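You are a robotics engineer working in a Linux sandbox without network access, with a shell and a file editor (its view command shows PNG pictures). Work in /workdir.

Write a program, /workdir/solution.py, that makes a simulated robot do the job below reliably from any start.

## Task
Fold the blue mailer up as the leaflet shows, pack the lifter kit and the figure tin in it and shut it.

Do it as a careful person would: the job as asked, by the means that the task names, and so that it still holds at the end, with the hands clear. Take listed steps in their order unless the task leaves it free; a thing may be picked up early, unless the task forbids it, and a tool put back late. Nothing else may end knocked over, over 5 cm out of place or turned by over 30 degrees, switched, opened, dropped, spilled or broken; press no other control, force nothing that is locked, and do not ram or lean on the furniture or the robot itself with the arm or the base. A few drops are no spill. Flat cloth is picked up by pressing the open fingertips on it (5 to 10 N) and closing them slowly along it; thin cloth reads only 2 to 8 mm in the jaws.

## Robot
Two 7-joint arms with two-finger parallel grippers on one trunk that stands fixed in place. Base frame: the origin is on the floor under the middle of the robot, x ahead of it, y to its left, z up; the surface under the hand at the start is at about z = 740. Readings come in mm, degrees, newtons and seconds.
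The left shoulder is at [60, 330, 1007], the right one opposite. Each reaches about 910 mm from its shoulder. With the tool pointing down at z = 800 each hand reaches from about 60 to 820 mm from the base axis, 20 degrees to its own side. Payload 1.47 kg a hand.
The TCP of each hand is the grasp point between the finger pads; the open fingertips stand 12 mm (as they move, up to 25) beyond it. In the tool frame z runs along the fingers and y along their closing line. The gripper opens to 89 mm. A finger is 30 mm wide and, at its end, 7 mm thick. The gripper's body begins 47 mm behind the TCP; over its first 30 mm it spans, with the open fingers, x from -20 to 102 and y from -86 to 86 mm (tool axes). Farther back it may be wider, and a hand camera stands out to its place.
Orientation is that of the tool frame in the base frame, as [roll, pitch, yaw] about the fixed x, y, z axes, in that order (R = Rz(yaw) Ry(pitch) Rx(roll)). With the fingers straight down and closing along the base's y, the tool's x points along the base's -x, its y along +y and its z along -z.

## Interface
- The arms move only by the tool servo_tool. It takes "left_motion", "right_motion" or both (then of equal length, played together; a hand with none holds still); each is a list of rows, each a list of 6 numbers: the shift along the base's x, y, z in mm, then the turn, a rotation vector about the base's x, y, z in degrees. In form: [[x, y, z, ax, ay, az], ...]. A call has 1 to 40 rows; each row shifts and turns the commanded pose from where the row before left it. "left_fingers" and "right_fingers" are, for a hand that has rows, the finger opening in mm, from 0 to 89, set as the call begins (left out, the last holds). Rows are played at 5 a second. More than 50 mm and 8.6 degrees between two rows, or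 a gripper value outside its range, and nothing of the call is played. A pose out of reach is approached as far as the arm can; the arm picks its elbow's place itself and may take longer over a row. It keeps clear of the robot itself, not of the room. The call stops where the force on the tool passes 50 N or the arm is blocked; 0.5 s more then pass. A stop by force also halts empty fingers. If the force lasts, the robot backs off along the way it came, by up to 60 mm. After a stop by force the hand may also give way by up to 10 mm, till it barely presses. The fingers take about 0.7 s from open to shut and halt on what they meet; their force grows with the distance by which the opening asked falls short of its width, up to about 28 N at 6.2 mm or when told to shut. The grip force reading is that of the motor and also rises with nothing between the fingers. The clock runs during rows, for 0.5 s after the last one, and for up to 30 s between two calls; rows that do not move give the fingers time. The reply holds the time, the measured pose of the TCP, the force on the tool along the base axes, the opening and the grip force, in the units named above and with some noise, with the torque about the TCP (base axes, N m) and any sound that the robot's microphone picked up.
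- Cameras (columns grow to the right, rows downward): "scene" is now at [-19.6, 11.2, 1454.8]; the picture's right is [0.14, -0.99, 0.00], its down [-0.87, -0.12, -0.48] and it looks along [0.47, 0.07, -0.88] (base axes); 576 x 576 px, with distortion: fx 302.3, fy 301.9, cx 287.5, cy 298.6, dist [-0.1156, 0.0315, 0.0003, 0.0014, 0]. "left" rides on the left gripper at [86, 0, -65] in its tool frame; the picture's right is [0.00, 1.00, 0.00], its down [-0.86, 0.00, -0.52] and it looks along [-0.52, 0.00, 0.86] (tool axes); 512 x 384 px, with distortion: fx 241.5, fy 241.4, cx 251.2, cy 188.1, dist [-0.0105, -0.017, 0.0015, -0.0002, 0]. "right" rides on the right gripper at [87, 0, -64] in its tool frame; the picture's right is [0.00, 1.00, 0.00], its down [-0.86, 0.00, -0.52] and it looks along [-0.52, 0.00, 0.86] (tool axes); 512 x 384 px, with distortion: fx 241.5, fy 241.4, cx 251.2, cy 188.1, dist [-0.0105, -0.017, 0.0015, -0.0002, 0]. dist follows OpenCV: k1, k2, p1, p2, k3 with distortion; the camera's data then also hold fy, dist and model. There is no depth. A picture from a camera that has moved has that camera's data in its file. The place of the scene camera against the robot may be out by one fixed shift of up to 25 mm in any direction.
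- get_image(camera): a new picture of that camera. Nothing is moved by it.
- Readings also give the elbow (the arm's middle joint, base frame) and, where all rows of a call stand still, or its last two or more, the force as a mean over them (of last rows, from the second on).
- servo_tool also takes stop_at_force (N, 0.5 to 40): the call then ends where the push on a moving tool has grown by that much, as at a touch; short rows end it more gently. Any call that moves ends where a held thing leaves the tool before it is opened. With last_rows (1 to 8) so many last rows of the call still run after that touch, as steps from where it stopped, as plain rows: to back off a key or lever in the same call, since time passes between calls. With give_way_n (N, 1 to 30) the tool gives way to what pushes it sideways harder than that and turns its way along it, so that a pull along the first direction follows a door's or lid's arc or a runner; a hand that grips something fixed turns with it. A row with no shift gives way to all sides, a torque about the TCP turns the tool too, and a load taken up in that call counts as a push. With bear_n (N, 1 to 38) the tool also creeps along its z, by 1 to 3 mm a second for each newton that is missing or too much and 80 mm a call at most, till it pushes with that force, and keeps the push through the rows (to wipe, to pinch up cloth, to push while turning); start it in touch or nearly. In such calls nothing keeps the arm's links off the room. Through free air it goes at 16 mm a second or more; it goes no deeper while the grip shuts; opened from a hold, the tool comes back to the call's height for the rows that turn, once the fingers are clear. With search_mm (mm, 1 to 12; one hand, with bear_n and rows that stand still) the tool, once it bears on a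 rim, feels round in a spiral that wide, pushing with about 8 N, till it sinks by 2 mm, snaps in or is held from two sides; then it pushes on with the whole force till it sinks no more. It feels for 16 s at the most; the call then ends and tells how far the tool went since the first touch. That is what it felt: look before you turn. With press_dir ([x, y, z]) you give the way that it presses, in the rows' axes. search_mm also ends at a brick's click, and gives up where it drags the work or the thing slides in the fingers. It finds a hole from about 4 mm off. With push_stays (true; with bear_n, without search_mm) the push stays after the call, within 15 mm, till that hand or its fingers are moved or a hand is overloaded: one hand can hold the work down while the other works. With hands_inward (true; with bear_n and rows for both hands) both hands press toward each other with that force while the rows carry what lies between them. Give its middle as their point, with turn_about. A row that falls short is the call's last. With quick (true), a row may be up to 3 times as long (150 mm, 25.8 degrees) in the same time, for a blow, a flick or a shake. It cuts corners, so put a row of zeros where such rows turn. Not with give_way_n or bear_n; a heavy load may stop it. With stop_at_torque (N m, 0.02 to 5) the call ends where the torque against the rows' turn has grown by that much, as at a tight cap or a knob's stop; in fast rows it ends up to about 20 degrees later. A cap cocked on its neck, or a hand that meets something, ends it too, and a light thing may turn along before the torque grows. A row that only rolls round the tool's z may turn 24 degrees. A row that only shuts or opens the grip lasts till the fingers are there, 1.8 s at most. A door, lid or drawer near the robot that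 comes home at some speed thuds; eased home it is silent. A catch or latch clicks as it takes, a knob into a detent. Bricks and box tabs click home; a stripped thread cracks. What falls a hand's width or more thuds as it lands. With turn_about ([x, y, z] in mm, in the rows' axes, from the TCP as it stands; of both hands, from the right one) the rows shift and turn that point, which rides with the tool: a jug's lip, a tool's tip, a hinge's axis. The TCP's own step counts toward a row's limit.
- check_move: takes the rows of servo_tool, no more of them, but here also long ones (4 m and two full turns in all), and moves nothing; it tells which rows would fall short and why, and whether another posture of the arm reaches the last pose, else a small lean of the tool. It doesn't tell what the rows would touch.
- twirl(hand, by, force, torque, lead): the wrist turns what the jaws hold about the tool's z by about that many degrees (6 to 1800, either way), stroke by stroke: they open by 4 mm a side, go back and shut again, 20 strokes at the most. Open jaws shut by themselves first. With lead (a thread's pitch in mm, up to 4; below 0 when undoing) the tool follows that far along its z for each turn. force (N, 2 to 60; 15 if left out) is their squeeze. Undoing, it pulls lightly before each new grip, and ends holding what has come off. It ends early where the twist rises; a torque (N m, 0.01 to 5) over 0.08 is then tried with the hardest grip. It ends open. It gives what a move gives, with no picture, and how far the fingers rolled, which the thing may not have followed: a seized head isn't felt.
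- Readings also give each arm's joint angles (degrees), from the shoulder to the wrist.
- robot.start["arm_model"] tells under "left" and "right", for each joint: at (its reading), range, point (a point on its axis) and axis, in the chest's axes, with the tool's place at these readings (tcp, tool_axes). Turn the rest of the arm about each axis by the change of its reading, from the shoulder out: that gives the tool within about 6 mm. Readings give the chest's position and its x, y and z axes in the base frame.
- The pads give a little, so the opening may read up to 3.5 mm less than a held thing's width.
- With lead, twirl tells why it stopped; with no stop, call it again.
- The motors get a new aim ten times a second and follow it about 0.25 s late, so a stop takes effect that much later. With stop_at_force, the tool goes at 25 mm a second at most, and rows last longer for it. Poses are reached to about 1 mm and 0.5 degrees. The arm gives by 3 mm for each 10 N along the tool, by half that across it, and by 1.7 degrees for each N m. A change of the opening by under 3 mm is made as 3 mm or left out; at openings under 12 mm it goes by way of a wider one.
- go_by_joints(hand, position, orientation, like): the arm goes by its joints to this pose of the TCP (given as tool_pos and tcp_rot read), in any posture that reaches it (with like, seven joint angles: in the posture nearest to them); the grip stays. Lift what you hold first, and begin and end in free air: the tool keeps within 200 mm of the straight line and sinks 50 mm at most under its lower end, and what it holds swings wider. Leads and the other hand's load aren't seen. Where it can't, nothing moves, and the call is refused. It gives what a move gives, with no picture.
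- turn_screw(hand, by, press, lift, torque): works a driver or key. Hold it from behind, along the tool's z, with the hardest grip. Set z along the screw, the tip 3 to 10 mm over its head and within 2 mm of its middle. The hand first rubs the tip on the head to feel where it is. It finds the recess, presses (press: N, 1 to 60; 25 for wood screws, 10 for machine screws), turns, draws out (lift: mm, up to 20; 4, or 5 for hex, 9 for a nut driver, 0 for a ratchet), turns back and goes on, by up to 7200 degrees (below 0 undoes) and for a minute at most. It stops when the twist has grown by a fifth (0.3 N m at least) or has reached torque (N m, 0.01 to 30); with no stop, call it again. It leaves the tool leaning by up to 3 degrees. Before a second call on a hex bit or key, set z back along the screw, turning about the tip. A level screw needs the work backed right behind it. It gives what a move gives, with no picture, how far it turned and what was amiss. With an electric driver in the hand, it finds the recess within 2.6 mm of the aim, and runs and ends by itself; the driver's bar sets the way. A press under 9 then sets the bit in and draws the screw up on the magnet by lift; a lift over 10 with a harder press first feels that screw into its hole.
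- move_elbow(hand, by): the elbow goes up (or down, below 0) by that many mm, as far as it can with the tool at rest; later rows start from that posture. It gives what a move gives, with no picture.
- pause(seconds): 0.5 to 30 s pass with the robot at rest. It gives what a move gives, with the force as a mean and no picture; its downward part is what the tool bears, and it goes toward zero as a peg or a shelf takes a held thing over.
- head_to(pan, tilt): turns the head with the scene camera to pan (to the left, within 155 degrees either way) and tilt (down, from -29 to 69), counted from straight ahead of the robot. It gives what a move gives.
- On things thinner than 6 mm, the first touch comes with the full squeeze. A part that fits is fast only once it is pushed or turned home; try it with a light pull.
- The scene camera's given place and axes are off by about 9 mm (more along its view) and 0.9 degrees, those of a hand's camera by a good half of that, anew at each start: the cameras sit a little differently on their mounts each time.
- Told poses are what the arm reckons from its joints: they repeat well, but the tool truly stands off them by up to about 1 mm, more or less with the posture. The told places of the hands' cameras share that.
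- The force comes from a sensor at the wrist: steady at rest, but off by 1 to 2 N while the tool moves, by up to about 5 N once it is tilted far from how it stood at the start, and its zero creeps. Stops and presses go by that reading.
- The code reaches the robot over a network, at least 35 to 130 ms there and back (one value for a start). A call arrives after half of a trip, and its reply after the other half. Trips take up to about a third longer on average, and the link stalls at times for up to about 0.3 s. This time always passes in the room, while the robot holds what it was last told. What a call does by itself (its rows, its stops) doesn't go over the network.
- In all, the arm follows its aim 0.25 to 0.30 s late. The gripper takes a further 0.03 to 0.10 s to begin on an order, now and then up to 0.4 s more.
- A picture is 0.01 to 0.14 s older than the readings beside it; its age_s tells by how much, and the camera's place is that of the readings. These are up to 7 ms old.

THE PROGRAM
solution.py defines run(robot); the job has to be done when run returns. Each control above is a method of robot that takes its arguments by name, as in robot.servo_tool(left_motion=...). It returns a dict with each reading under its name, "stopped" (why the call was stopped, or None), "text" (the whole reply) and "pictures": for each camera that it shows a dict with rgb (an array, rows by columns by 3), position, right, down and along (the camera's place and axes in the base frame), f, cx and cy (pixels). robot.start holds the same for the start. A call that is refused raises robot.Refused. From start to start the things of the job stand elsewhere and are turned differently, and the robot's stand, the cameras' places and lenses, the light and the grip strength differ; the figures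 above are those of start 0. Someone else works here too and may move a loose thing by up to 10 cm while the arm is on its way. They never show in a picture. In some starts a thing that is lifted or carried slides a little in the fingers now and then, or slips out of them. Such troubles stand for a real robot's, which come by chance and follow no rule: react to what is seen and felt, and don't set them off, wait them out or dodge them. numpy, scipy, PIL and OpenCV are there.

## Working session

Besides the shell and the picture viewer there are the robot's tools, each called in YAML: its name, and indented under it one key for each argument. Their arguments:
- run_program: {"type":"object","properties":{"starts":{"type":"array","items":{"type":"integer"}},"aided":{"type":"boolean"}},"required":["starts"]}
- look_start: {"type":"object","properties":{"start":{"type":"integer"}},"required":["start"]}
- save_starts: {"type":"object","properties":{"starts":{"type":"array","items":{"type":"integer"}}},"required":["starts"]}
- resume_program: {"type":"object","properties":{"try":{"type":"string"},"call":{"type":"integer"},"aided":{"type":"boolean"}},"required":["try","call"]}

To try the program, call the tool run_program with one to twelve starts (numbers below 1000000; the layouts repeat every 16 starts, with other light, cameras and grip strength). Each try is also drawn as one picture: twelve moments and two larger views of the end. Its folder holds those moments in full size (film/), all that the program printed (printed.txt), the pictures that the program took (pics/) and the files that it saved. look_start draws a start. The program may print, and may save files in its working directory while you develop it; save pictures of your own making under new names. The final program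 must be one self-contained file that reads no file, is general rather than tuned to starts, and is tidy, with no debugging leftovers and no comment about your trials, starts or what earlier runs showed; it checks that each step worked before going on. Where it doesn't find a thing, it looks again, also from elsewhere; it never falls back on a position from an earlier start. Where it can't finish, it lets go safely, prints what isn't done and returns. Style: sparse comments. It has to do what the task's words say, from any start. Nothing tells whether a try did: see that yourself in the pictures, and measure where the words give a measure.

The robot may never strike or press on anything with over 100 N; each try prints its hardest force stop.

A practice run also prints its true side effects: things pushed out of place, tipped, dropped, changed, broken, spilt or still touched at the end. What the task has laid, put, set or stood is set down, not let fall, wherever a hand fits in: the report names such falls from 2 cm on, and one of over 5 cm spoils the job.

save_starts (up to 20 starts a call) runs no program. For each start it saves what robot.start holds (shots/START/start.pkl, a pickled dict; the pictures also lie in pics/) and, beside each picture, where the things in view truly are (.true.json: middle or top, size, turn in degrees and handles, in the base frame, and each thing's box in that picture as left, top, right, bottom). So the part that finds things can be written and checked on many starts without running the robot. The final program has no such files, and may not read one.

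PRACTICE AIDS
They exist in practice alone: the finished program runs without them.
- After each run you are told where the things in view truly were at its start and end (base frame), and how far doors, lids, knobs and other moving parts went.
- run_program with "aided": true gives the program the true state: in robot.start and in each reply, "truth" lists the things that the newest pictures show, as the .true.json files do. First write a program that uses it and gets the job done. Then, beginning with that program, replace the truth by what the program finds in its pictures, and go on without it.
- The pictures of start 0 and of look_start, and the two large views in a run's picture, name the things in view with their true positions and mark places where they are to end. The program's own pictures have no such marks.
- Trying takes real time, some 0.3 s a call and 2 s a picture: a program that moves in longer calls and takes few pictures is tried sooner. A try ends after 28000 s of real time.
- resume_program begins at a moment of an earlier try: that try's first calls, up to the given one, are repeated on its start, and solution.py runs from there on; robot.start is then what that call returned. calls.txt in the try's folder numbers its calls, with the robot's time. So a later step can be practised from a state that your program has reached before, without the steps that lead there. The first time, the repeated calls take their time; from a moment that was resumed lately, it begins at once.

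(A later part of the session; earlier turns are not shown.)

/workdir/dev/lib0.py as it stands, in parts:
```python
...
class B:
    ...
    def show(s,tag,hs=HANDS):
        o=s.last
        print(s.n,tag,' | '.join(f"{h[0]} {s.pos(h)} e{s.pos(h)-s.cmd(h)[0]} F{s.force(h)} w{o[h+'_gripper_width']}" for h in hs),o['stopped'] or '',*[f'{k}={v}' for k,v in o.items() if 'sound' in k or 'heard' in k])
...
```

run_program:
  starts: [208,209,210,213]
  aided: true

```text
start 208: the program ran to its end; ended at 315 s after 163 calls; force stops 0; side effects: none; picture: runs/055_start208/film.png
truly, at the start (base frame, mm): blue mailer middle [329.0, 153.0, 741.0], turned -63.0 degrees; lifter kit middle [471.0, -110.0, 759.0], turned -58.0 degrees; blue mailer inside top [333.0, 155.0, 743.0], turned -63.0 degrees; figure tin middle [384.0, -159.0, 758.0], turned -65.0 degrees; swap goods board middle [428.0, -134.0, 745.0], turned -61.0 degrees; blue mailer back wall middle [404.0, 191.0, 741.0], turned to -0.0 degrees (shut 90.0, open 0.0); blue mailer left back ear middle [354.0, 286.0, 741.0], turned to 0.0 degrees (shut 90.0, open 0.0); blue mailer right inner wall middle [414.0, -15.0, 741.0], turned to -0.0 degrees (shut 90.0, open 0.0); blue mailer lid middle [476.0, 228.0, 741.0], turned to -0.0 degrees (shut 90.0, open 0.0); blue mailer left lid wing middle [431.0, 317.0, 741.0], turned to 0.0 degrees (shut 90.0, open 0.0); blue mailer right wall top middle [399.0, 15.0, 741.0], turned to -0.0 degrees (shut 90.0, open 0.0); blue mailer left outer wall middle [275.0, 261.0, 741.0], turned to -0.0 degrees (shut 90.0, open 0.0); blue mailer right front ear middle [305.0, 21.0, 741.0], turned to -0.0 degrees (shut 90.0, open 0.0); blue mailer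 right outer wall middle [383.0, 46.0, 741.0], turned to -0.0 degrees (shut 90.0, open 0.0); blue mailer left wall top middle [260.0, 292.0, 741.0], turned to -0.0 degrees (shut 90.0, open 0.0); blue mailer tuck flap middle [546.0, 263.0, 741.0], turned to -0.0 degrees (shut 90.0, open 0.0)
truly, at the end (base frame, mm): blue mailer middle [357.0, 187.0, 742.0], turned -89.0 degrees; lifter kit middle [471.0, -110.0, 759.0], turned -58.0 degrees; blue mailer inside top [361.0, 187.0, 743.0], turned -89.0 degrees; figure tin middle [384.0, -159.0, 758.0], turned -65.0 degrees; blue mailer left lid wing middle [423.0, 287.0, 853.0], turned to 0.1 degrees (shut 90.0, open 0.0); blue mailer right lid wing middle [426.0, 87.0, 853.0], turned to 0.1 degrees (shut 90.0, open 0.0); blue mailer tuck flap middle [434.0, 188.0, 930.0], turned to 1.1 degrees (shut 90.0, open 0.0); blue mailer right front ear middle [301.0, 79.0, 771.0], turned to -8.9 degrees (shut 90.0, open 0.0); blue mailer left front ear middle [298.0, 293.0, 771.0], turned to -8.9 degrees (shut 90.0, open 0.0); blue mailer left back ear middle [413.0, 295.0, 771.0], turned to -3.4 degrees (shut 90.0, open 0.0); blue mailer right back ear middle [416.0, 80.0, 771.0], turned to -3.4 degrees (shut 90.0, open 0.0); blue mailer right inner wall middle [360.0, -2.0, 743.0], turned to 1.1 degrees (shut 90.0, open 0.0); blue mailer left inner wall middle [355.0, 375.0, 742.0], turned to -0.0 degrees (shut 90.0, open 0.0); blue mailer lid middle [425.0, 187.0, 853.0], turned to 1.3 degrees (shut 90.0, open 0.0); blue mailer left wall top middle [355.0, 341.0, 742.0], turned to 0.0 degrees (shut 90.0, open 0.0); blue mailer right wall top middle [359.0, 32.0, 742.0], turned to 1.0 degrees (shut 90.0, open 0.0)
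truly, parts that move: blue mailer back wall turns from 90 (shut) to 0 (open) degrees: -0 at the start, -0 to 143.6 on the way, 81.4 at the end; blue mailer left back ear turns from 90 (shut) to 0 (open) degrees: 0 at the start, -16 to 0.1 on the way, -3.4 at the end; blue mailer right inner wall turns from 90 (shut) to 0 (open) degrees: -0 at the start, -0 to 1.3 on the way, 1.1 at the end; blue mailer lid turns from 90 (shut) to 0 (open) degrees: -0 at the start, -0.8 to 6.1 on the way, 1.3 at the end; blue mailer left lid wing turns from 90 (shut) to 0 (open) degrees: 0 at the start, 0 to 0.1 on the way, 0.1 at the end; blue mailer right wall top turns from 90 (shut) to 0 (open) degrees: -0 at the start, -0 to 1.6 on the way, 1 at the end; blue mailer left outer wall turns from 90 (shut) to 0 (open) degrees: -0 at the start, -0 to 0.3 on the way, 0 at the end; blue mailer right front ear turns from 90 (shut) to 0 (open) degrees: -0 at the start, -23.5 to -0 on the way, -8.9 at the end
84 topL=6/0  5s
159 pinch:736<fold_ears:918  l[-60.2  75.4  95. ] e[-3.1 35.4 35.3] F[-0.6 -0.7 -0.3] w54.7 j[-143  115   77  168  -71   86  -61]  !!left hand out of reach, approached as far as the arm can: row 1 (row 1: the arm would meet the robot's body; short by 5.0 mm and 0.0 degrees)
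Trouble: a pose is out of the arm's reach
160 let_go:741<retreat:755  l[-60.2  75.6  94.8] e[ 0.   0.2 -0.2] F[-0.5 -0.5 -0.2] w74.9 j[-144  115   76  168  -70   85  -61] 
161 rest:716<retreat:755  l[ -6.1 200.  260.1] e[ 0.4 -0.2  0.1] F[-0.4 -0.6 -0.7] w74.9 j[-123   94  110  135  -26   89  -69] 
162 rest:717<retreat:755  l[ -7.2 199.5 260.1] e[-0.7 -0.7  0.1] F[-0.7 -0.6 -0.4] w88.9 j[-123   94  110  135  -26   89  -69] 
163 rest:723<retreat:755 move_elbow left [-130   74  108  136  -12   83  -85] [-81.1, 574.0, 1102.9] 
Not done (it has not worked in four attempts): right ears, left ears, left wall, right wall, right wing, left wing, tuck flap, packing the kit, packing the tin, shutting the lid
............................................................................................................................................................................................................................................................................................................................................................................................................................................................................................................................................................................................................................................................................................................................................................................................................................................................................................................................................................................................................................................................................................................................................................................................................................................................................................................................................................................................................................................................................................................................................................

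start 209: the program ran to its end; ended at 45 s after 26 calls; force stops 0; side effects: none; picture: runs/055_start209/film.png
truly, at the start (base frame, mm): blue mailer middle [334.0, 108.0, 741.0], turned -118.0 degrees; lifter kit middle [430.0, -341.0, 759.0], turned -107.0 degrees; blue mailer inside top [338.0, 106.0, 743.0], turned -118.0 degrees; figure tin middle [336.0, -307.0, 758.0], turned -114.0 degrees; swap goods board middle [383.0, -324.0, 745.0], turned -110.0 degrees; blue mailer left back ear middle [457.0, 164.0, 741.0], turned to 0.0 degrees (shut 90.0, open 0.0); blue mailer back wall middle [407.0, 68.0, 741.0], turned to -0.0 degrees (shut 90.0, open 0.0); blue mailer left lid wing middle [526.0, 118.0, 741.0], turned to 0.0 degrees (shut 90.0, open 0.0); blue mailer lid middle [479.0, 30.0, 741.0], turned to -0.0 degrees (shut 90.0, open 0.0); blue mailer left outer wall middle [391.0, 213.0, 741.0], turned to -0.0 degrees (shut 90.0, open 0.0); blue mailer left wall top middle [408.0, 244.0, 741.0], turned to -0.0 degrees (shut 90.0, open 0.0); blue mailer tuck flap middle [547.0, -7.0, 741.0], turned to -0.0 degrees (shut 90.0, open 0.0); blue mailer left inner wall middle [424.0, 274.0, 741.0], turned to -0.0 degrees (shut 90.0, open 0.0); blue mailer right back ear middle [355.0, -26.0, 741.0], turned to 0.0 degrees (shut 90.0, open 0.0); blue mailer right lid wing middle [431.0, -58.0, 741.0], turned to 0.0 degrees (shut 90.0, open 0.0); blue mailer left front ear middle [313.0, 241.0, 741.0], turned to -0.0 degrees (shut 90.0, open 0.0)
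truly, at the end (base frame, mm): blue mailer middle [334.0, 108.0, 741.0], turned -118.0 degrees; lifter kit middle [430.0, -341.0, 759.0], turned -107.0 degrees; blue mailer inside top [338.0, 106.0, 743.0], turned -118.0 degrees; figure tin middle [336.0, -307.0, 758.0], turned -114.0 degrees; swap goods board middle [383.0, -324.0, 745.0], turned -110.0 degrees; blue mailer left inner wall middle [424.0, 274.0, 741.0], turned to -0.0 degrees (shut 90.0, open 0.0); blue mailer left wall top middle [408.0, 244.0, 741.0], turned to -0.0 degrees (shut 90.0, open 0.0); blue mailer left front ear middle [313.0, 241.0, 741.0], turned to -0.0 degrees (shut 90.0, open 0.0); blue mailer left outer wall middle [391.0, 213.0, 741.0], turned to -0.0 degrees (shut 90.0, open 0.0); blue mailer left back ear middle [457.0, 164.0, 741.0], turned to 0.0 degrees (shut 90.0, open 0.0); blue mailer front wall middle [261.0, 147.0, 741.0], turned to 0.0 degrees (shut 90.0, open 0.0); blue mailer left lid wing middle [526.0, 118.0, 741.0], turned to 0.0 degrees (shut 90.0, open 0.0); needle oil bottle middle [575.0, -644.0, 771.0], turned -90.0 degrees; blue mailer right lid wing middle [431.0, -58.0, 741.0], turned to 0.0 degrees (shut 90.0, open 0.0); blue mailer back wall middle [407.0, 68.0, 741.0], turned to -0.0 degrees (shut 90.0, open 0.0)
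truly, parts that move: blue mailer left back ear turns from 90 (shut) to 0 (open) degrees: 0 at the start, 0 to 0 on the way, 0 at the end; blue mailer back wall turns from 90 (shut) to 0 (open) degrees: -0 at the start, -0 to -0 on the way, -0 at the end; blue mailer left lid wing turns from 90 (shut) to 0 (open) degrees: 0 at the start, 0 to 0 on the way, 0 at the end; blue mailer lid turns from 90 (shut) to 0 (open) degrees: -0 at the start, -0 to -0 on the way, -0 at the end; blue mailer left outer wall turns from 90 (shut) to 0 (open) degrees: -0 at the start, -0 to -0 on the way, -0 at the end; blue mailer left wall top turns from 90 (shut) to 0 (open) degrees: -0 at the start, -0 to -0 on the way, -0 at the end; blue mailer tuck flap turns from 90 (shut) to 0 (open) degrees: -0 at the start, -0 to -0 on the way, -0 at the end; blue mailer left inner wall turns from 90 (shut) to 0 (open) degrees: -0 at the start, -0 to -0 on the way, -0 at the end
31, 17), (223, 8), (225, 16), (189, 17), (248, 3)]
22 SPOT lifter kit scene (array([ 429. , -341.2,  750.2]), 74) miss 0.39 err (array([-1. , -0.2,  0.7]), np.float64(0.6))
22 SPOT figure tin scene (array([ 336.6, -308.7,  749.8]), 68) miss 0.37 err (array([ 0.6, -1.7,  0.3]), np.float64(2.2))
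25 LOOK take_stock:759<survey:782 [334.8 107.7 -28.4] err [ 0.8 -0.3 -0.4] q [371   2] earRf*=5/nan earRb*=-7/nan winR*=4/nan  5s
26 rest:716<survey:782  l[-76.8 268.6 314.7] e[ 9.4 87.9 54.7] F[0.2 0.2 0. ] w88.8 j[-98  78 128 122 -42 104 -76] r[ 277.8 -387.   314.4] e[ 173.7 -215.9   54.4] F[-0.   1.1 -0.8] w88.8 j[-98  78 128 123 -41 102 -74] !!stopped in row 2 (left hand): the arm was blocked; the commanded pose is now the measured one
Not done (stopped in row 2 (left hand): the arm was blocked; the commanded pose is now the measured one): front wall, back wall, right ears, left ears, left wall, right wall, right wing, left wing, tuck flap, packing the kit, packing the tin, shutting the lid
............................................................................................................................................................................................................................................................................................................................................................................................................................................................................................................................................................................................................................................................................................................................................................................................................................................................................................................................................................................................................................................................................................................................................................................................................................................................................................................................................................................................................................................................................................................................................................

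start 210: the program ran to its end; ended at 235 s after 111 calls; force stops 0; side effects: none; picture: runs/055_start210/film.png
truly, at the start (base frame, mm): blue mailer middle [335.0, 181.0, 741.0], turned -106.0 degrees; lifter kit middle [397.0, -107.0, 759.0], turned -2.0 degrees; blue mailer inside top [339.0, 179.0, 743.0], turned -106.0 degrees; figure tin middle [389.0, -207.0, 758.0], turned -9.0 degrees; swap goods board middle [393.0, -157.0, 745.0], turned -5.0 degrees; blue mailer right lid wing middle [465.0, 39.0, 741.0], turned to 0.0 degrees (shut 90.0, open 0.0); blue mailer right back ear middle [383.0, 55.0, 741.0], turned to 0.0 degrees (shut 90.0, open 0.0); blue mailer left back ear middle [443.0, 261.0, 741.0], turned to 0.0 degrees (shut 90.0, open 0.0); blue mailer back wall middle [415.0, 157.0, 741.0], turned to -0.0 degrees (shut 90.0, open 0.0); blue mailer left outer wall middle [368.0, 296.0, 741.0], turned to -0.0 degrees (shut 90.0, open 0.0); blue mailer right inner wall middle [282.0, -1.0, 741.0], turned to -0.0 degrees (shut 90.0, open 0.0); blue mailer left wall top middle [378.0, 329.0, 741.0], turned to -0.0 degrees (shut 90.0, open 0.0); blue mailer left lid wing middle [521.0, 231.0, 741.0], turned to 0.0 degrees (shut 90.0, open 0.0); blue mailer right wall top middle [292.0, 32.0, 741.0], turned to -0.0 degrees (shut 90.0, open 0.0); blue mailer tuck flap middle [568.0, 113.0, 741.0], turned to -0.0 degrees (shut 90.0, open 0.0); blue mailer lid middle [493.0, 135.0, 741.0], turned to -0.0 degrees (shut 90.0, open 0.0)
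truly, at the end (base frame, mm): blue mailer middle [370.0, 183.0, 769.0], turned -89.0 degrees; lifter kit middle [397.0, -107.0, 759.0], turned -2.0 degrees; blue mailer inside top [374.0, 183.0, 768.0], turned -89.0 degrees; figure tin middle [389.0, -207.0, 758.0], turned -9.0 degrees; blue mailer right front ear middle [335.0, 75.0, 825.0], turned to -9.0 degrees (shut 90.0, open 0.0); blue mailer left front ear middle [332.0, 289.0, 825.0], turned to -9.0 degrees (shut 90.0, open 0.0); blue mailer left inner wall middle [367.0, 371.0, 769.0], turned to 0.0 degrees (shut 90.0, open 0.0); blue mailer right inner wall middle [372.0, -6.0, 769.0], turned to -0.1 degrees (shut 90.0, open 0.0); blue mailer left wall top middle [368.0, 337.0, 769.0], turned to 0.0 degrees (shut 90.0, open 0.0); blue mailer right wall top middle [372.0, 28.0, 769.0], turned to 0.1 degrees (shut 90.0, open 0.0); blue mailer left outer wall middle [368.0, 303.0, 769.0], turned to 0.0 degrees (shut 90.0, open 0.0); blue mailer right outer wall middle [372.0, 63.0, 769.0], turned to 0.0 degrees (shut 90.0, open 0.0); blue mailer front wall middle [337.0, 182.0, 825.0], turned to 79.0 degrees (shut 90.0, open 0.0); blue mailer left back ear middle [443.0, 291.0, 742.0], turned to 0.0 degrees (shut 90.0, open 0.0); blue mailer right back ear middle [445.0, 76.0, 742.0], turned to 0.3 degrees (shut 90.0, open 0.0); swap goods board middle [393.0, -157.0, 745.0], turned -5.0 degrees
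truly, parts that move: blue mailer right lid wing turns from 90 (shut) to 0 (open) degrees: 0 at the start, 0 to 0.1 on the way, 0.1 at the end; blue mailer right back ear turns from 90 (shut) to 0 (open) degrees: 0 at the start, 0 to 0.3 on the way, 0.3 at the end; blue mailer left back ear turns from 90 (shut) to 0 (open) degrees: 0 at the start, 0 to 0 on the way, 0 at the end; blue mailer back wall turns from 90 (shut) to 0 (open) degrees: -0 at the start, -0 to 79.7 on the way, 31.6 at the end; blue mailer left outer wall turns from 90 (shut) to 0 (open) degrees: -0 at the start, -0 to 0.3 on the way, 0 at the end; blue mailer right inner wall turns from 90 (shut) to 0 (open) degrees: -0 at the start, -0.8 to -0 on the way, -0.1 at the end; blue mailer left wall top turns from 90 (shut) to 0 (open) degrees: -0 at the start, -0 to -0 on the way, 0 at the end; blue mailer left lid wing turns from 90 (shut) to 0 (open) degrees: 0 at the start, 0 to 0.1 on the way, 0.1 at the end
[ 0.   0.3 -0.1] F[ 0.3 -0.   0. ] w88.9 j[-99  76 129 120 -43 105 -79] 
106 rest:716<retreat:755  r[ -24.2 -199.6  260.8] e[-0.8 -0.   0.8] F[0.9 0.3 0.2] w88.9 j[-77  66 108 154 -37  24 -32] 
107 rest:717<retreat:755  r[ -22.2 -199.5  259.4] e[ 1.2  0.2 -0.6] F[0.3 0.3 0.3] w88.9 j[-77  66 107 154 -37  24 -33] 
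108 rest:723<retreat:755 move_elbow right [-74  74 105 152 -49  29 -24] [184.9, -583.0, 1103.0] 
109 let_go:741<retreat:755  l[ 33.6 207.4 319. ] e[-0.2 -0.2 -0.3] F[ 0.2 -0.  -0.2] w88.9 j[-115   57  126  122  -29   92  -94] 
110 rest:716<retreat:755  l[-17.4 199.8 260.4] e[-0.8 -0.5  0.4] F[ 0.3  0.6 -1.7] w88.9 j[-129   74  108  136  -12   82  -84] 
111 rest:717<retreat:755  l[-16.  200.4 259.2] e[ 0.6  0.1 -0.8] F[ 0.3  0.6 -1.6] w88.9 j[-129   74  108  136  -12   82  -84] 
Not done (it has not worked in four attempts): front wall, back wall, right ears, left ears, left wall, right wall, right wing, left wing, tuck flap, packing the kit, packing the tin, shutting the lid
............................................................................................................................................................................................................................................................................................................................................................................................................................................................................................................................................................................................................................................................................................................................................................................................................................................................................................................................................................................................................................................................................................................................................................................................................................................................................................................................................................................................................................................................................................................................................................

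start 213: the program ran to its end; ended at 134 s after 85 calls; force stops 0; side effects: none; picture: runs/055_start213/film.png
truly, at the start (base frame, mm): blue mailer middle [508.0, 207.0, 741.0], turned -109.0 degrees; lifter kit middle [552.0, -245.0, 759.0], turned -133.0 degrees; blue mailer inside top [512.0, 206.0, 743.0], turned -109.0 degrees; figure tin middle [482.0, -173.0, 758.0], turned -140.0 degrees; blue mailer front wall middle [430.0, 234.0, 741.0], turned to 0.0 degrees (shut 90.0, open 0.0); blue mailer right front ear middle [396.0, 132.0, 741.0], turned to -0.0 degrees (shut 90.0, open 0.0); blue mailer right outer wall middle [469.0, 94.0, 741.0], turned to -0.0 degrees (shut 90.0, open 0.0); blue mailer left front ear middle [466.0, 336.0, 741.0], turned to -0.0 degrees (shut 90.0, open 0.0); blue mailer back wall middle [587.0, 180.0, 741.0], turned to -0.0 degrees (shut 90.0, open 0.0); blue mailer left outer wall middle [547.0, 321.0, 741.0], turned to -0.0 degrees (shut 90.0, open 0.0); blue mailer right wall top middle [458.0, 61.0, 741.0], turned to -0.0 degrees (shut 90.0, open 0.0); blue mailer right back ear middle [550.0, 79.0, 741.0], turned to 0.0 degrees (shut 90.0, open 0.0); blue mailer left wall top middle [558.0, 354.0, 741.0], turned to -0.0 degrees (shut 90.0, open 0.0); blue mailer left back ear middle [620.0, 283.0, 741.0], turned to 0.0 degrees (shut 90.0, open 0.0); blue mailer right inner wall middle [446.0, 29.0, 741.0], turned to -0.0 degrees (shut 90.0, open 0.0); swap goods board middle [517.0, -209.0, 745.0], turned -136.0 degrees
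truly, at the end (base frame, mm): blue mailer middle [516.0, 207.0, 759.0], turned -110.0 degrees; lifter kit middle [552.0, -245.0, 759.0], turned -133.0 degrees; blue mailer inside top [520.0, 206.0, 759.0], turned -110.0 degrees; figure tin middle [482.0, -173.0, 758.0], turned -140.0 degrees; blue mailer left back ear middle [627.0, 281.0, 742.0], turned to 0.0 degrees (shut 90.0, open 0.0); blue mailer left lid wing middle [702.0, 245.0, 742.0], turned to 0.1 degrees (shut 90.0, open 0.0); blue mailer left outer wall middle [557.0, 320.0, 759.0], turned to 0.3 degrees (shut 90.0, open 0.0); blue mailer left wall top middle [569.0, 352.0, 759.0], turned to -0.0 degrees (shut 90.0, open 0.0); blue mailer back wall middle [591.0, 179.0, 742.0], turned to 19.1 degrees (shut 90.0, open 0.0); blue mailer left inner wall middle [581.0, 384.0, 759.0], turned to -0.0 degrees (shut 90.0, open 0.0); blue mailer lid middle [668.0, 151.0, 742.0], turned to 0.7 degrees (shut 90.0, open 0.0); blue mailer left front ear middle [487.0, 332.0, 797.0], turned to 0.0 degrees (shut 90.0, open 0.0); blue mailer front wall middle [449.0, 232.0, 798.0], turned to 24.8 degrees (shut 90.0, open 0.0); blue mailer tuck flap middle [740.0, 124.0, 742.0], turned to -0.0 degrees (shut 90.0, open 0.0); blue mailer right front ear middle [413.0, 130.0, 797.0], turned to 0.0 degrees (shut 90.0, open 0.0); blue mailer right inner wall middle [451.0, 30.0, 760.0], turned to -0.0 degrees (shut 90.0, open 0.0)
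truly, parts that move: blue mailer front wall turns from 90 (shut) to 0 (open) degrees: 0 at the start, 0 to 25.2 on the way, 24.8 at the end; blue mailer right front ear turns from 90 (shut) to 0 (open) degrees: -0 at the start, -0 to -0 on the way, 0 at the end; blue mailer right outer wall turns from 90 (shut) to 0 (open) degrees: -0 at the start, -0 to 0.6 on the way, 0.5 at the end; blue mailer left front ear turns from 90 (shut) to 0 (open) degrees: -0 at the start, -0 to -0 on the way, 0 at the end; blue mailer back wall turns from 90 (shut) to 0 (open) degrees: -0 at the start, -0 to 27.6 on the way, 19.1 at the end; blue mailer left outer wall turns from 90 (shut) to 0 (open) degrees: -0 at the start, -0 to 0.3 on the way, 0.3 at the end; blue mailer right wall top turns from 90 (shut) to 0 (open) degrees: -0 at the start, -0 to -0 on the way, -0 at the end; blue mailer right back ear turns from 90 (shut) to 0 (open) degrees: 0 at the start, 0 to 0.1 on the way, 0.1 at the end
tL=-6/0 tilt=20 5s
Trouble: the front edge does not come up
81 let_go:741<retreat:755  r[-89.6 -29.9 168.9] e[ 0.4  0.3 -0.1] F[-0.1 -0.1 -0.1] w89.0 j[ 23  54  59  69 -44  80   8] 
82 rest:716<retreat:755  r[  -9.2 -216.1  261.1] e[-0.9  0.3  1.1] F[ 1.1 -0.6 -0.7] w89.0 j[-62  70  99 137 -46  29 -30] 
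83 rest:717<retreat:755  r[  -7.  -216.8  259.6] e[ 1.3 -0.4 -0.4] F[ 1.4 -1.  -0.8] w89.0 j[-62  70  99 137 -46  30 -30] 
84 let_go:741<retreat:755  l[97.6 -4.6 19.3] e[-0.5  1.4 -5.1] F[ 2.9  0.9 10.8] w20.5 j[-29  69  53  74 -15  77 -10] 
85 rest:716<retreat:755  l[109.  105.7 162.8] e[256.7 -52.8 -97.2] F[ 0.9 -0.4 -0.4] w19.8 j[-17  73  50  27 -12 114 -14]  !!left hand out of reach, approached as far as the arm can: row 6 (row 6: the arm is stretched; short by 37.0 mm and 0.0 degrees)
Not done (a pose is out of the arm's reach): front wall, back wall, right ears, left ears, left wall, right wall, right wing, left wing, tuck flap, packing the kit, packing the tin, shutting the lid
............................................................................................................................................................................................................................................................................................................................................................................................................................................................................................................................................................................................................................................................................................................................................................................................................................................................................................................................................................................................................................................................................................................................................................................................................................................................................................................................................................................................................................................................................................................................................................
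```

```bash
cd /workdir; cat > dev/show.sh <<'EOF'
#!/bin/sh
# show.sh RUN from to [j]
if [ -n "$4" ]; then F='s/xxxx//'; else F='s/ j\[[^]]*\]//g'; fi
awk -v a=$2 -v b=$3 '{ if ($1+0>0) n=$1+0; if (n>=a && n<=b) print }' /workdir/runs/$1/printed.txt | grep -v '^\.\.\.\.' | sed -E "$F; s/  +/ /g; s/\[ /[/g; s/ out of reach, approached as far as the arm can//; s/\(1 is at the shoulder\)//; s/np.float64//g; s/array//g" | cut -c1-${W:-230}
EOF
chmod +x dev/show.sh; dev/show.sh 055_start209 0 30 j; echo; dev/show.sh 055_start208 19 110
```

```text
1 park:710<survey:768 l[399.9 390.2 319.9] e[-0.1 0.2 -0.1] F[0. 0.3 -0.1] w88.8 j[10 -26 -24 125 5 82 -129] r[399.9 -390.6 320.5] e[-0.1 -0.6 0.5] F[0.1 -0.3 -0.1] w88.8 j[47 -41 -49 124 -15 84 -109] 
2 survey:770 go_by_joints left [-128 45 129 124 -18 85 -105] [-20.9, 501.1, 1236.9] 
3 survey:771 move_elbow left [-100 76 128 121 -43 104 -79] [55.1, 609.2, 1110.0] !!stopped (left hand): the arm was blocked; the commanded pose is now the measured one
4 survey:770 go_by_joints right [-128 45 129 124 -18 86 -105] [-20.1, -499.0, 1239.1] 
5 survey:771 move_elbow right [-98 77 129 120 -44 106 -78] [62.0, -611.0, 1104.9] 
8 survey:776 l[293.6 111.1 193.2] e[-1. 0.9 -0.7] F[-0.1 0.4 -0.3] w88.8 j[-70 70 122 150 -52 78 -77] 
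10 survey:776 l[372. 102. 205.7] e[0.5 -0.8 0.7] F[0.1 0.5 0.3] w88.8 j[-92 40 132 149 -44 49 44] 
12 survey:776 l[361.1 138.3 201.4] e[0.1 0.5 -0.1] F[0. 0.2 0.2] w88.8 j[-89 74 112 152 -48 58 -30] 
14 park:710<survey:778 l[400.4 390.6 320.3] e[0.4 0.6 0.3] F[-0.5 0.1 0. ] w88.8 j[-98 77 129 120 -44 106 -78] 
15 survey:776 r[293.5 86.3 193.9] e[-1.1 -0.4 -0. ] F[0.5 -0.1 0.2] w88.8 j[-26 48 99 124 -50 64 -66] 
17 survey:776 r[371.9 94.9 205.7] e[0.4 0.8 0.7] F[0.5 0. -0.1] w88.8 j[-23 12 81 123 -28 42 50] 
19 survey:776 r[361.2 59.4 201.7] e[0.2 0.4 0.2] F[0.2 -0.6 -0.1] w88.8 j[-48 48 98 135 -46 35 -12] 
21 park:710<survey:778 r[399.1 -390.7 320.7] e[-0.9 -0.7 0.7] F[0. -0.1 0.1] w88.8 j[-98 77 129 120 -44 106 -78] 
CALIB True [334.9 106.8 -28.5] [[-1.8, -1.3, -1.8, 0.2, 0.4, 0.0, -0.2], [-0.8, 0.1, 9.8, 0.3, 0.1, 0.5, -0.4], [2.6, 1.5, -16.0, -0.1, -0.8, -0.2, -0.2]] {'left': 0.67, 'right': 0.67, 'scene': 0.67} [(250, 3), (208, 7), (185, 11)
22 SPOT lifter kit scene (([429. , -341.2, 750.2]), 74) miss 0.39 err (([-1. , -0.2, 0.7]), (0.6))
22 SPOT figure tin scene (([336.6, -308.7, 749.8]), 68) miss 0.37 err (([0.6, -1.7, 0.3]), (2.2))
25 LOOK take_stock:759<survey:782 [334.8 107.7 -28.4] err [0.8 -0.3 -0.4] q [371 2] earRf*=5/nan earRb*=-7/nan winR*=4/nan 5s
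26 rest:716<survey:782 l[-76.8 268.6 314.7] e[9.4 87.9 54.7] F[0.2 0.2 0. ] w88.8 j[-98 78 128 122 -42 104 -76] r[277.8 -387. 314.4] e[173.7 -215.9 54.4] F[-0. 1.1 -0.8] w88.8 j[-98 78 128 123 -41 102 -74] !!stopped in row 2 (left
Not done (stopped in row 2 (left hand): the arm was blocked; the commanded pose is now the measured one): front wall, back wall, right ears, left ears, left wall, right wall, right wing, left wing, tuck flap, packing the kit, pack

19 survey:776 r[333.7 127.1 201.2] e[-0.2 -0.5 -0.3] F[-0.2 -0.1 0.1] w88.9 
21 park:710<survey:778 r[399.2 -389.4 320. ] e[-0.8 0.6 0. ] F[-0.1 0.1 0.1] w88.9 
CALIB True [328.8 154. 27.3] [[4.5, -1.0, 3.8, -0.4, 0.4, 0.0, -0.4], [-0.8, 4.4, 7.7, -0.0, -0.2, -0.4, -0.4], [14.4, -28.7, -0.3, -1.2, 0.1, -0.5, -0.0]] {'left': 0.65, 'right': 0.63, 'scene': 0.61} [(253, 3), (218, 9), (197, 16
22 SPOT lifter kit scene (([475.3, -108.9, 750.4]), 122) miss 0.27 err (([4.3, 1.1, 0.9]), (-0.1))
22 SPOT figure tin scene (([388.8, -159.3, 749.6]), 115) miss 0.30 err (([4.8, -0.3, 0.1]), (-0.1))
25 LOOK take_stock:759<survey:782 [331.9 155. 27.4] err [2.9 2. 0.4] q [399 3] winL*=10/0 4s
26 rest:716<survey:782 l[104.3 171.4 260.9] e[0.6 -0. 0.9] F[-0.9 -0.3 0. ] w88.9 r[-80.1 -183.7 259.9] e[0.5 -0.2 -0.1] F[-0.3 0. 0. ] w88.9 
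27 rest:717<survey:782 l[104.5 171.6 259.2] e[0.7 0.1 -0.8] F[-0.4 0. -0.2] w88.9 r[-80.5 -183.6 260.1] e[0.1 -0.1 0.1] F[-0.3 0.1 0. ] w88.9 
28 rest:723<survey:782 move_elbow left [-129 76 109 141 -12 79 -81] [-77.9, 578.1, 1095.1] 
31 LOOK take_stock:764<survey:782 [328.7 153.8 27.3] err [-0.3 0.8 0.3] q [708 13] winL=6/0 0s
32 raise_front_wall:837<fold_front_wall:858 l[83.5 30. 100.6] e[-1.5 -0. 0.6] F[-0.5 0.1 -0.1] w0.0 r[-80.6 -29.8 118.8] e[-0.6 0.2 -1.2] F[-0.3 -0.2 -0.1] w88.9 
35 LOOK confirm:706<fold_front_wall:858 [329.7 153.8 27.1] err [0.7 0.8 0.1] q [308 20] winL=7/0 0s
36 pin:727<fold_front_wall:858 l[99. -4.8 29.6] e[0.7 0. 0.6] F[-0.5 0. -0.2] w0.0 
37 pin:728<fold_front_wall:858 l[99. -5.2 26.8] e[0. -0.4 13.2] F[-0.9 -0.1 0.4] w0.0 touch
38 pin:729<fold_front_wall:858 l[99. -4.7 24.6] e[-0.1 0.5 -2.2] F[-3.6 2.3 13.1] w0.0 
41 LOOK confirm:706<fold_front_wall:858 [330. 153.1 27. ] err [1. 0.1 0. ] q [286 19] back*=-0/-0 winL=8/0 1s
42 lift_front_edge:810<fold_front_wall:858 r[-79.9 -29.8 20. ] e[-0.8 0.2 -0.4] F[-0.3 -0.2 0. ] w84.7 
43 lift_front_edge:812<fold_front_wall:858 r[-79.5 -30.2 16.2] e[0.4 -0.4 3.2] F[-0.2 0. 0.5] w84.7 touch
44 lift_front_edge:813<fold_front_wall:858 r[-79.4 -30.2 16. ] e[0.1 -0. 0.8] F[0.4 -0.4 2.2] w85.1 
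45 lift_front_edge:815<fold_front_wall:858 r[-73.8 -29.4 15.6] e[-1.2 0.8 0.4] F[-1.9 -0. 3.7] w85.5 
46 lift_front_edge:819<fold_front_wall:858 r[-72.7 -29.6 15.8] e[-1.7 0.6 0.6] F[-2.2 -0.1 3.7] w85.5 
47 lift_front_edge:819<fold_front_wall:858 r[-72.5 -29.6 15.7] e[-3. 0.6 0.5] F[-3.9 -0.2 2.5] w85.9 
48 lift_front_edge:826<fold_front_wall:858 r[-68.5 -30. 48.5] e[-3.9 0. -1.3] F[-5.4 -1.1 0. ] w85.9 
49 lift_front_edge:829<fold_front_wall:858 r[69.4 -26.8 162.7] e[0.2 -0.3 -0.3] F[-0.3 0.1 0.1] w85.1 
50 lift_front_edge:830<fold_front_wall:858 r[50.3 -29.7 168. ] e[-0.2 -0.1 -0.3] F[-0. -0.1 0.1] w50.2 
51 lift_front_edge:831<fold_front_wall:858 r[23.7 -37.4 161.8] e[0.4 -0.7 0.4] F[-0.2 0. -0.1] w0.0 
52 raise_front_wall:844<fold_front_wall:858 r[-89.9 -31. 170.4] e[0.1 -1. 0.4] F[-0.4 -0.1 0. ] w84.7 
55 LOOK confirm:706<fold_front_wall:858 [330.1 154.1 27. ] err [-0.9 0.1 0. ] q [262 29] floor*=11/nan front=6/11 back=-1/9 winL=9/0 tilt=9 5s
56 lift_front_edge:810<fold_front_wall:858 r[-75.8 -33.1 44.3] e[-0.4 0.9 0.3] F[-0.3 0. 0. ] w84.7 
57 lift_front_edge:815<fold_front_wall:858 r[-67.9 -33.6 44.3] e[0.9 -0.6 0. ] F[-0.4 -0.2 0.1] w84.7 
58 lift_front_edge:819<fold_front_wall:858 r[-67.7 -33.8 44.4] e[-0.4 -0.8 0.1] F[-1.3 -0.1 0.2] w84.7 
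59 lift_front_edge:819<fold_front_wall:858 r[-67. -33.3 44. ] e[-1.1 -0.2 -0.3] F[-4.3 -1.3 1.3] w85.5 
60 lift_front_edge:826<fold_front_wall:858 r[-54.8 -33.7 77.7] e[-1.6 0.3 0.2] F[-3.8 0.3 1.1] w85.5 
61 lift_front_edge:829<fold_front_wall:858 r[69.1 -30.8 163.1] e[-0.1 -0.4 0.1] F[-1.9 -0.6 0.7] w85.1 
62 lift_front_edge:830<fold_front_wall:858 r[50. -34.1 167.7] e[-0.5 -0.6 -0.6] F[-1.5 -0.3 0.5] w50.5 
63 lift_front_edge:831<fold_front_wall:858 r[23.2 -34.5 165.4] e[-0.1 2.2 4. ] F[-2.4 2.8 6.5] w3.0 
65 raise_front_wall:849<fold_front_wall:858 r[-22.5 -34.6 137.9] e[-1.2 2.1 4.2] F[-4.3 2. 6.8] w2.7 
66 rest:716<fold_front_wall:858 l[103.6 171.4 252.4] e[-0.4 0. -7.6] F[-0.6 -0.1 -0.3] w0.0 
67 rest:717<fold_front_wall:858 l[103.7 172.1 260.5] e[-0.4 0.6 0.5] F[-0.5 -0.2 -0.1] w88.9 
68 rest:723<fold_front_wall:858 move_elbow left [-130 74 110 141 -11 79 -82] [-80.1, 574.1, 1103.0] 
69 raise_front_wall:852<fold_front_wall:858 r[-50.6 -37.5 64.7] e[0.9 -0.8 3.8] F[-1.6 -1.6 10.1] w3.0 
72 LOOK fold_front_wall:863 [333.9 153.2 27.5] err [-0.1 1.2 0.5] q [414 38] back*=33/35 5s
PLACE True [333.9 153.2 27.5] -> [360. 190. 0.]
73 slide_to:793<fold_front_wall:864 r[-24.3 15.8 63.1] e[-0.4 -0.1 2.2] F[-2. -1.5 6.2] w3.0 
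76 LOOK confirm:706<fold_front_wall:864 [357.4 190.7 0.5] err [-0.6 0.7 0.5] q [376 64] back*=30/32 5s
77 fold_front_wall:866 r[-2. -37.2 37.2] e[-0.4 -0.5 7.3] F[-1.7 -3.8 14.8] w3.4 
79 fold_front_wall:869 r[-53.6 -36.4 63. ] e[1. 0.2 2.2] F[-0.5 0.7 4.8] w2.7 
80 let_go:741<fold_front_wall:870 r[-54.2 -37.7 61.3] e[0.5 -1.1 0.5] F[-0.1 0. 0.2] w39.9 
81 rest:716<fold_front_wall:870 r[-14.1 -200.9 259.8] e[-0. -1. -0.2] F[-0.4 0.1 0. ] w39.9 
82 rest:717<fold_front_wall:870 r[-13.8 -199.7 259.8] e[0.3 0.2 -0.2] F[-0.1 0. 0.2] w88.9 
83 rest:723<fold_front_wall:870 move_elbow right [-73 73 105 152 -52 28 -20] [190.1, -577.9, 1105.9] 
86 LOOK fold_front_wall:872 [358.4 188.5 0.7] err [-0.6 0.5 0.7] q [716 68] front*=84/nan back*=31/nan 6s
87 fold_back_wall:889 l[263.4 -10.4 253.1] e[0.3 1.3 0.2] F[-0.3 -0.3 -0.2] w0.0 r[-10.5 -170. 109.9] e[-0.5 -0. -0.1] F[-0.1 0. 0. ] w0.0 
88 pin:727<fold_back_wall:891 r[0.2 -153.5 29.9] e[0.2 0.2 0.2] F[0.1 -0. -0.2] w0.0 
89 pin:728<fold_back_wall:891 r[-0.2 -153.7 24.6] e[-0.4 -0.2 10.7] F[0. 0.1 0.7] w0.0 touch
90 pin:729<fold_back_wall:891 r[-0.2 -153.3 23.6] e[0. 0.4 -1. ] F[-0.3 -0.7 8.9] w0.0 
93 LOOK confirm:706<fold_back_wall:891 [360.7 186.8 0.8] err [1.7 -1.2 0.8] q [415 49] back*=33/33 5s
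94 fold_back_wall:893 l[0.7 -13.6 87. ] e[-25.2 -0.4 37.4] F[0.3 0.6 1.4] w0.0 
95 fold_back_wall:893 l[29.8 -13.9 54.6] e[3.9 -0.6 5. ] F[3.3 -0.2 11.5] w0.0 
97 fold_back_wall:896 l[118.9 -13.7 217.1] e[-0.8 -2. -0.1] F[-0.5 0. -0.2] w0.0 
98 rest:716<fold_back_wall:897 l[-14.1 198.2 260.1] e[-1. -2. 0.1] F[-0.6 -0.4 -0.4] w0.0 r[-18.5 -200.8 249.6] e[-0.1 -1. -10.4] F[-0.3 0.2 0.3] w0.0 
99 rest:717<fold_back_wall:897 l[-13. 200.1 260.1] e[0.1 -0.1 0.1] F[-0.8 -0.5 -0.4] w88.9 r[-18.3 -200. 259.8] e[0.1 -0.2 -0.2] F[-0.1 0. -0.2] w88.9 
100 rest:723<fold_back_wall:897 move_elbow right [-74 73 105 153 -51 28 -22] [186.1, -581.0, 1106.0] 
103 LOOK fold_back_wall:900 [356.4 187.1 1.3] err [-0.6 0.1 0.3] q [708 55] front*=84/nan back*=80/nan 1s
104 pinch:734<fold_ears:918 l[-60.5 78.5 98.3] e[0.6 -0.4 -0.1] F[-0.5 -0.5 0. ] w54.7 
107 LOOK confirm:706<fold_ears:918 [356.3 186.5 1.3] err [-0.7 -0.5 0.3] q [495 102] front*=84/84 5s
108 pinch:736<fold_ears:918 l[-60.1 78. 97.1] e[-2.8 38. 37.4] F[-0.6 -0.3 0. ] w54.7 !!left hand: row 1 (row 1: the arm would meet the robot's body; short by 9.0 mm and 0.0 degrees)
Trouble: a pose is out of the arm's reach
109 let_go:741<retreat:755 l[-60.5 78.5 97.2] e[-0.5 0.5 0.1] F[-0.7 -0.5 -0.1] w74.9 
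110 rest:716<retreat:755 l[-7. 200.2 260.3] e[-0.2 -0. 0.3] F[-1. -0.4 -0.1] w74.9 
```

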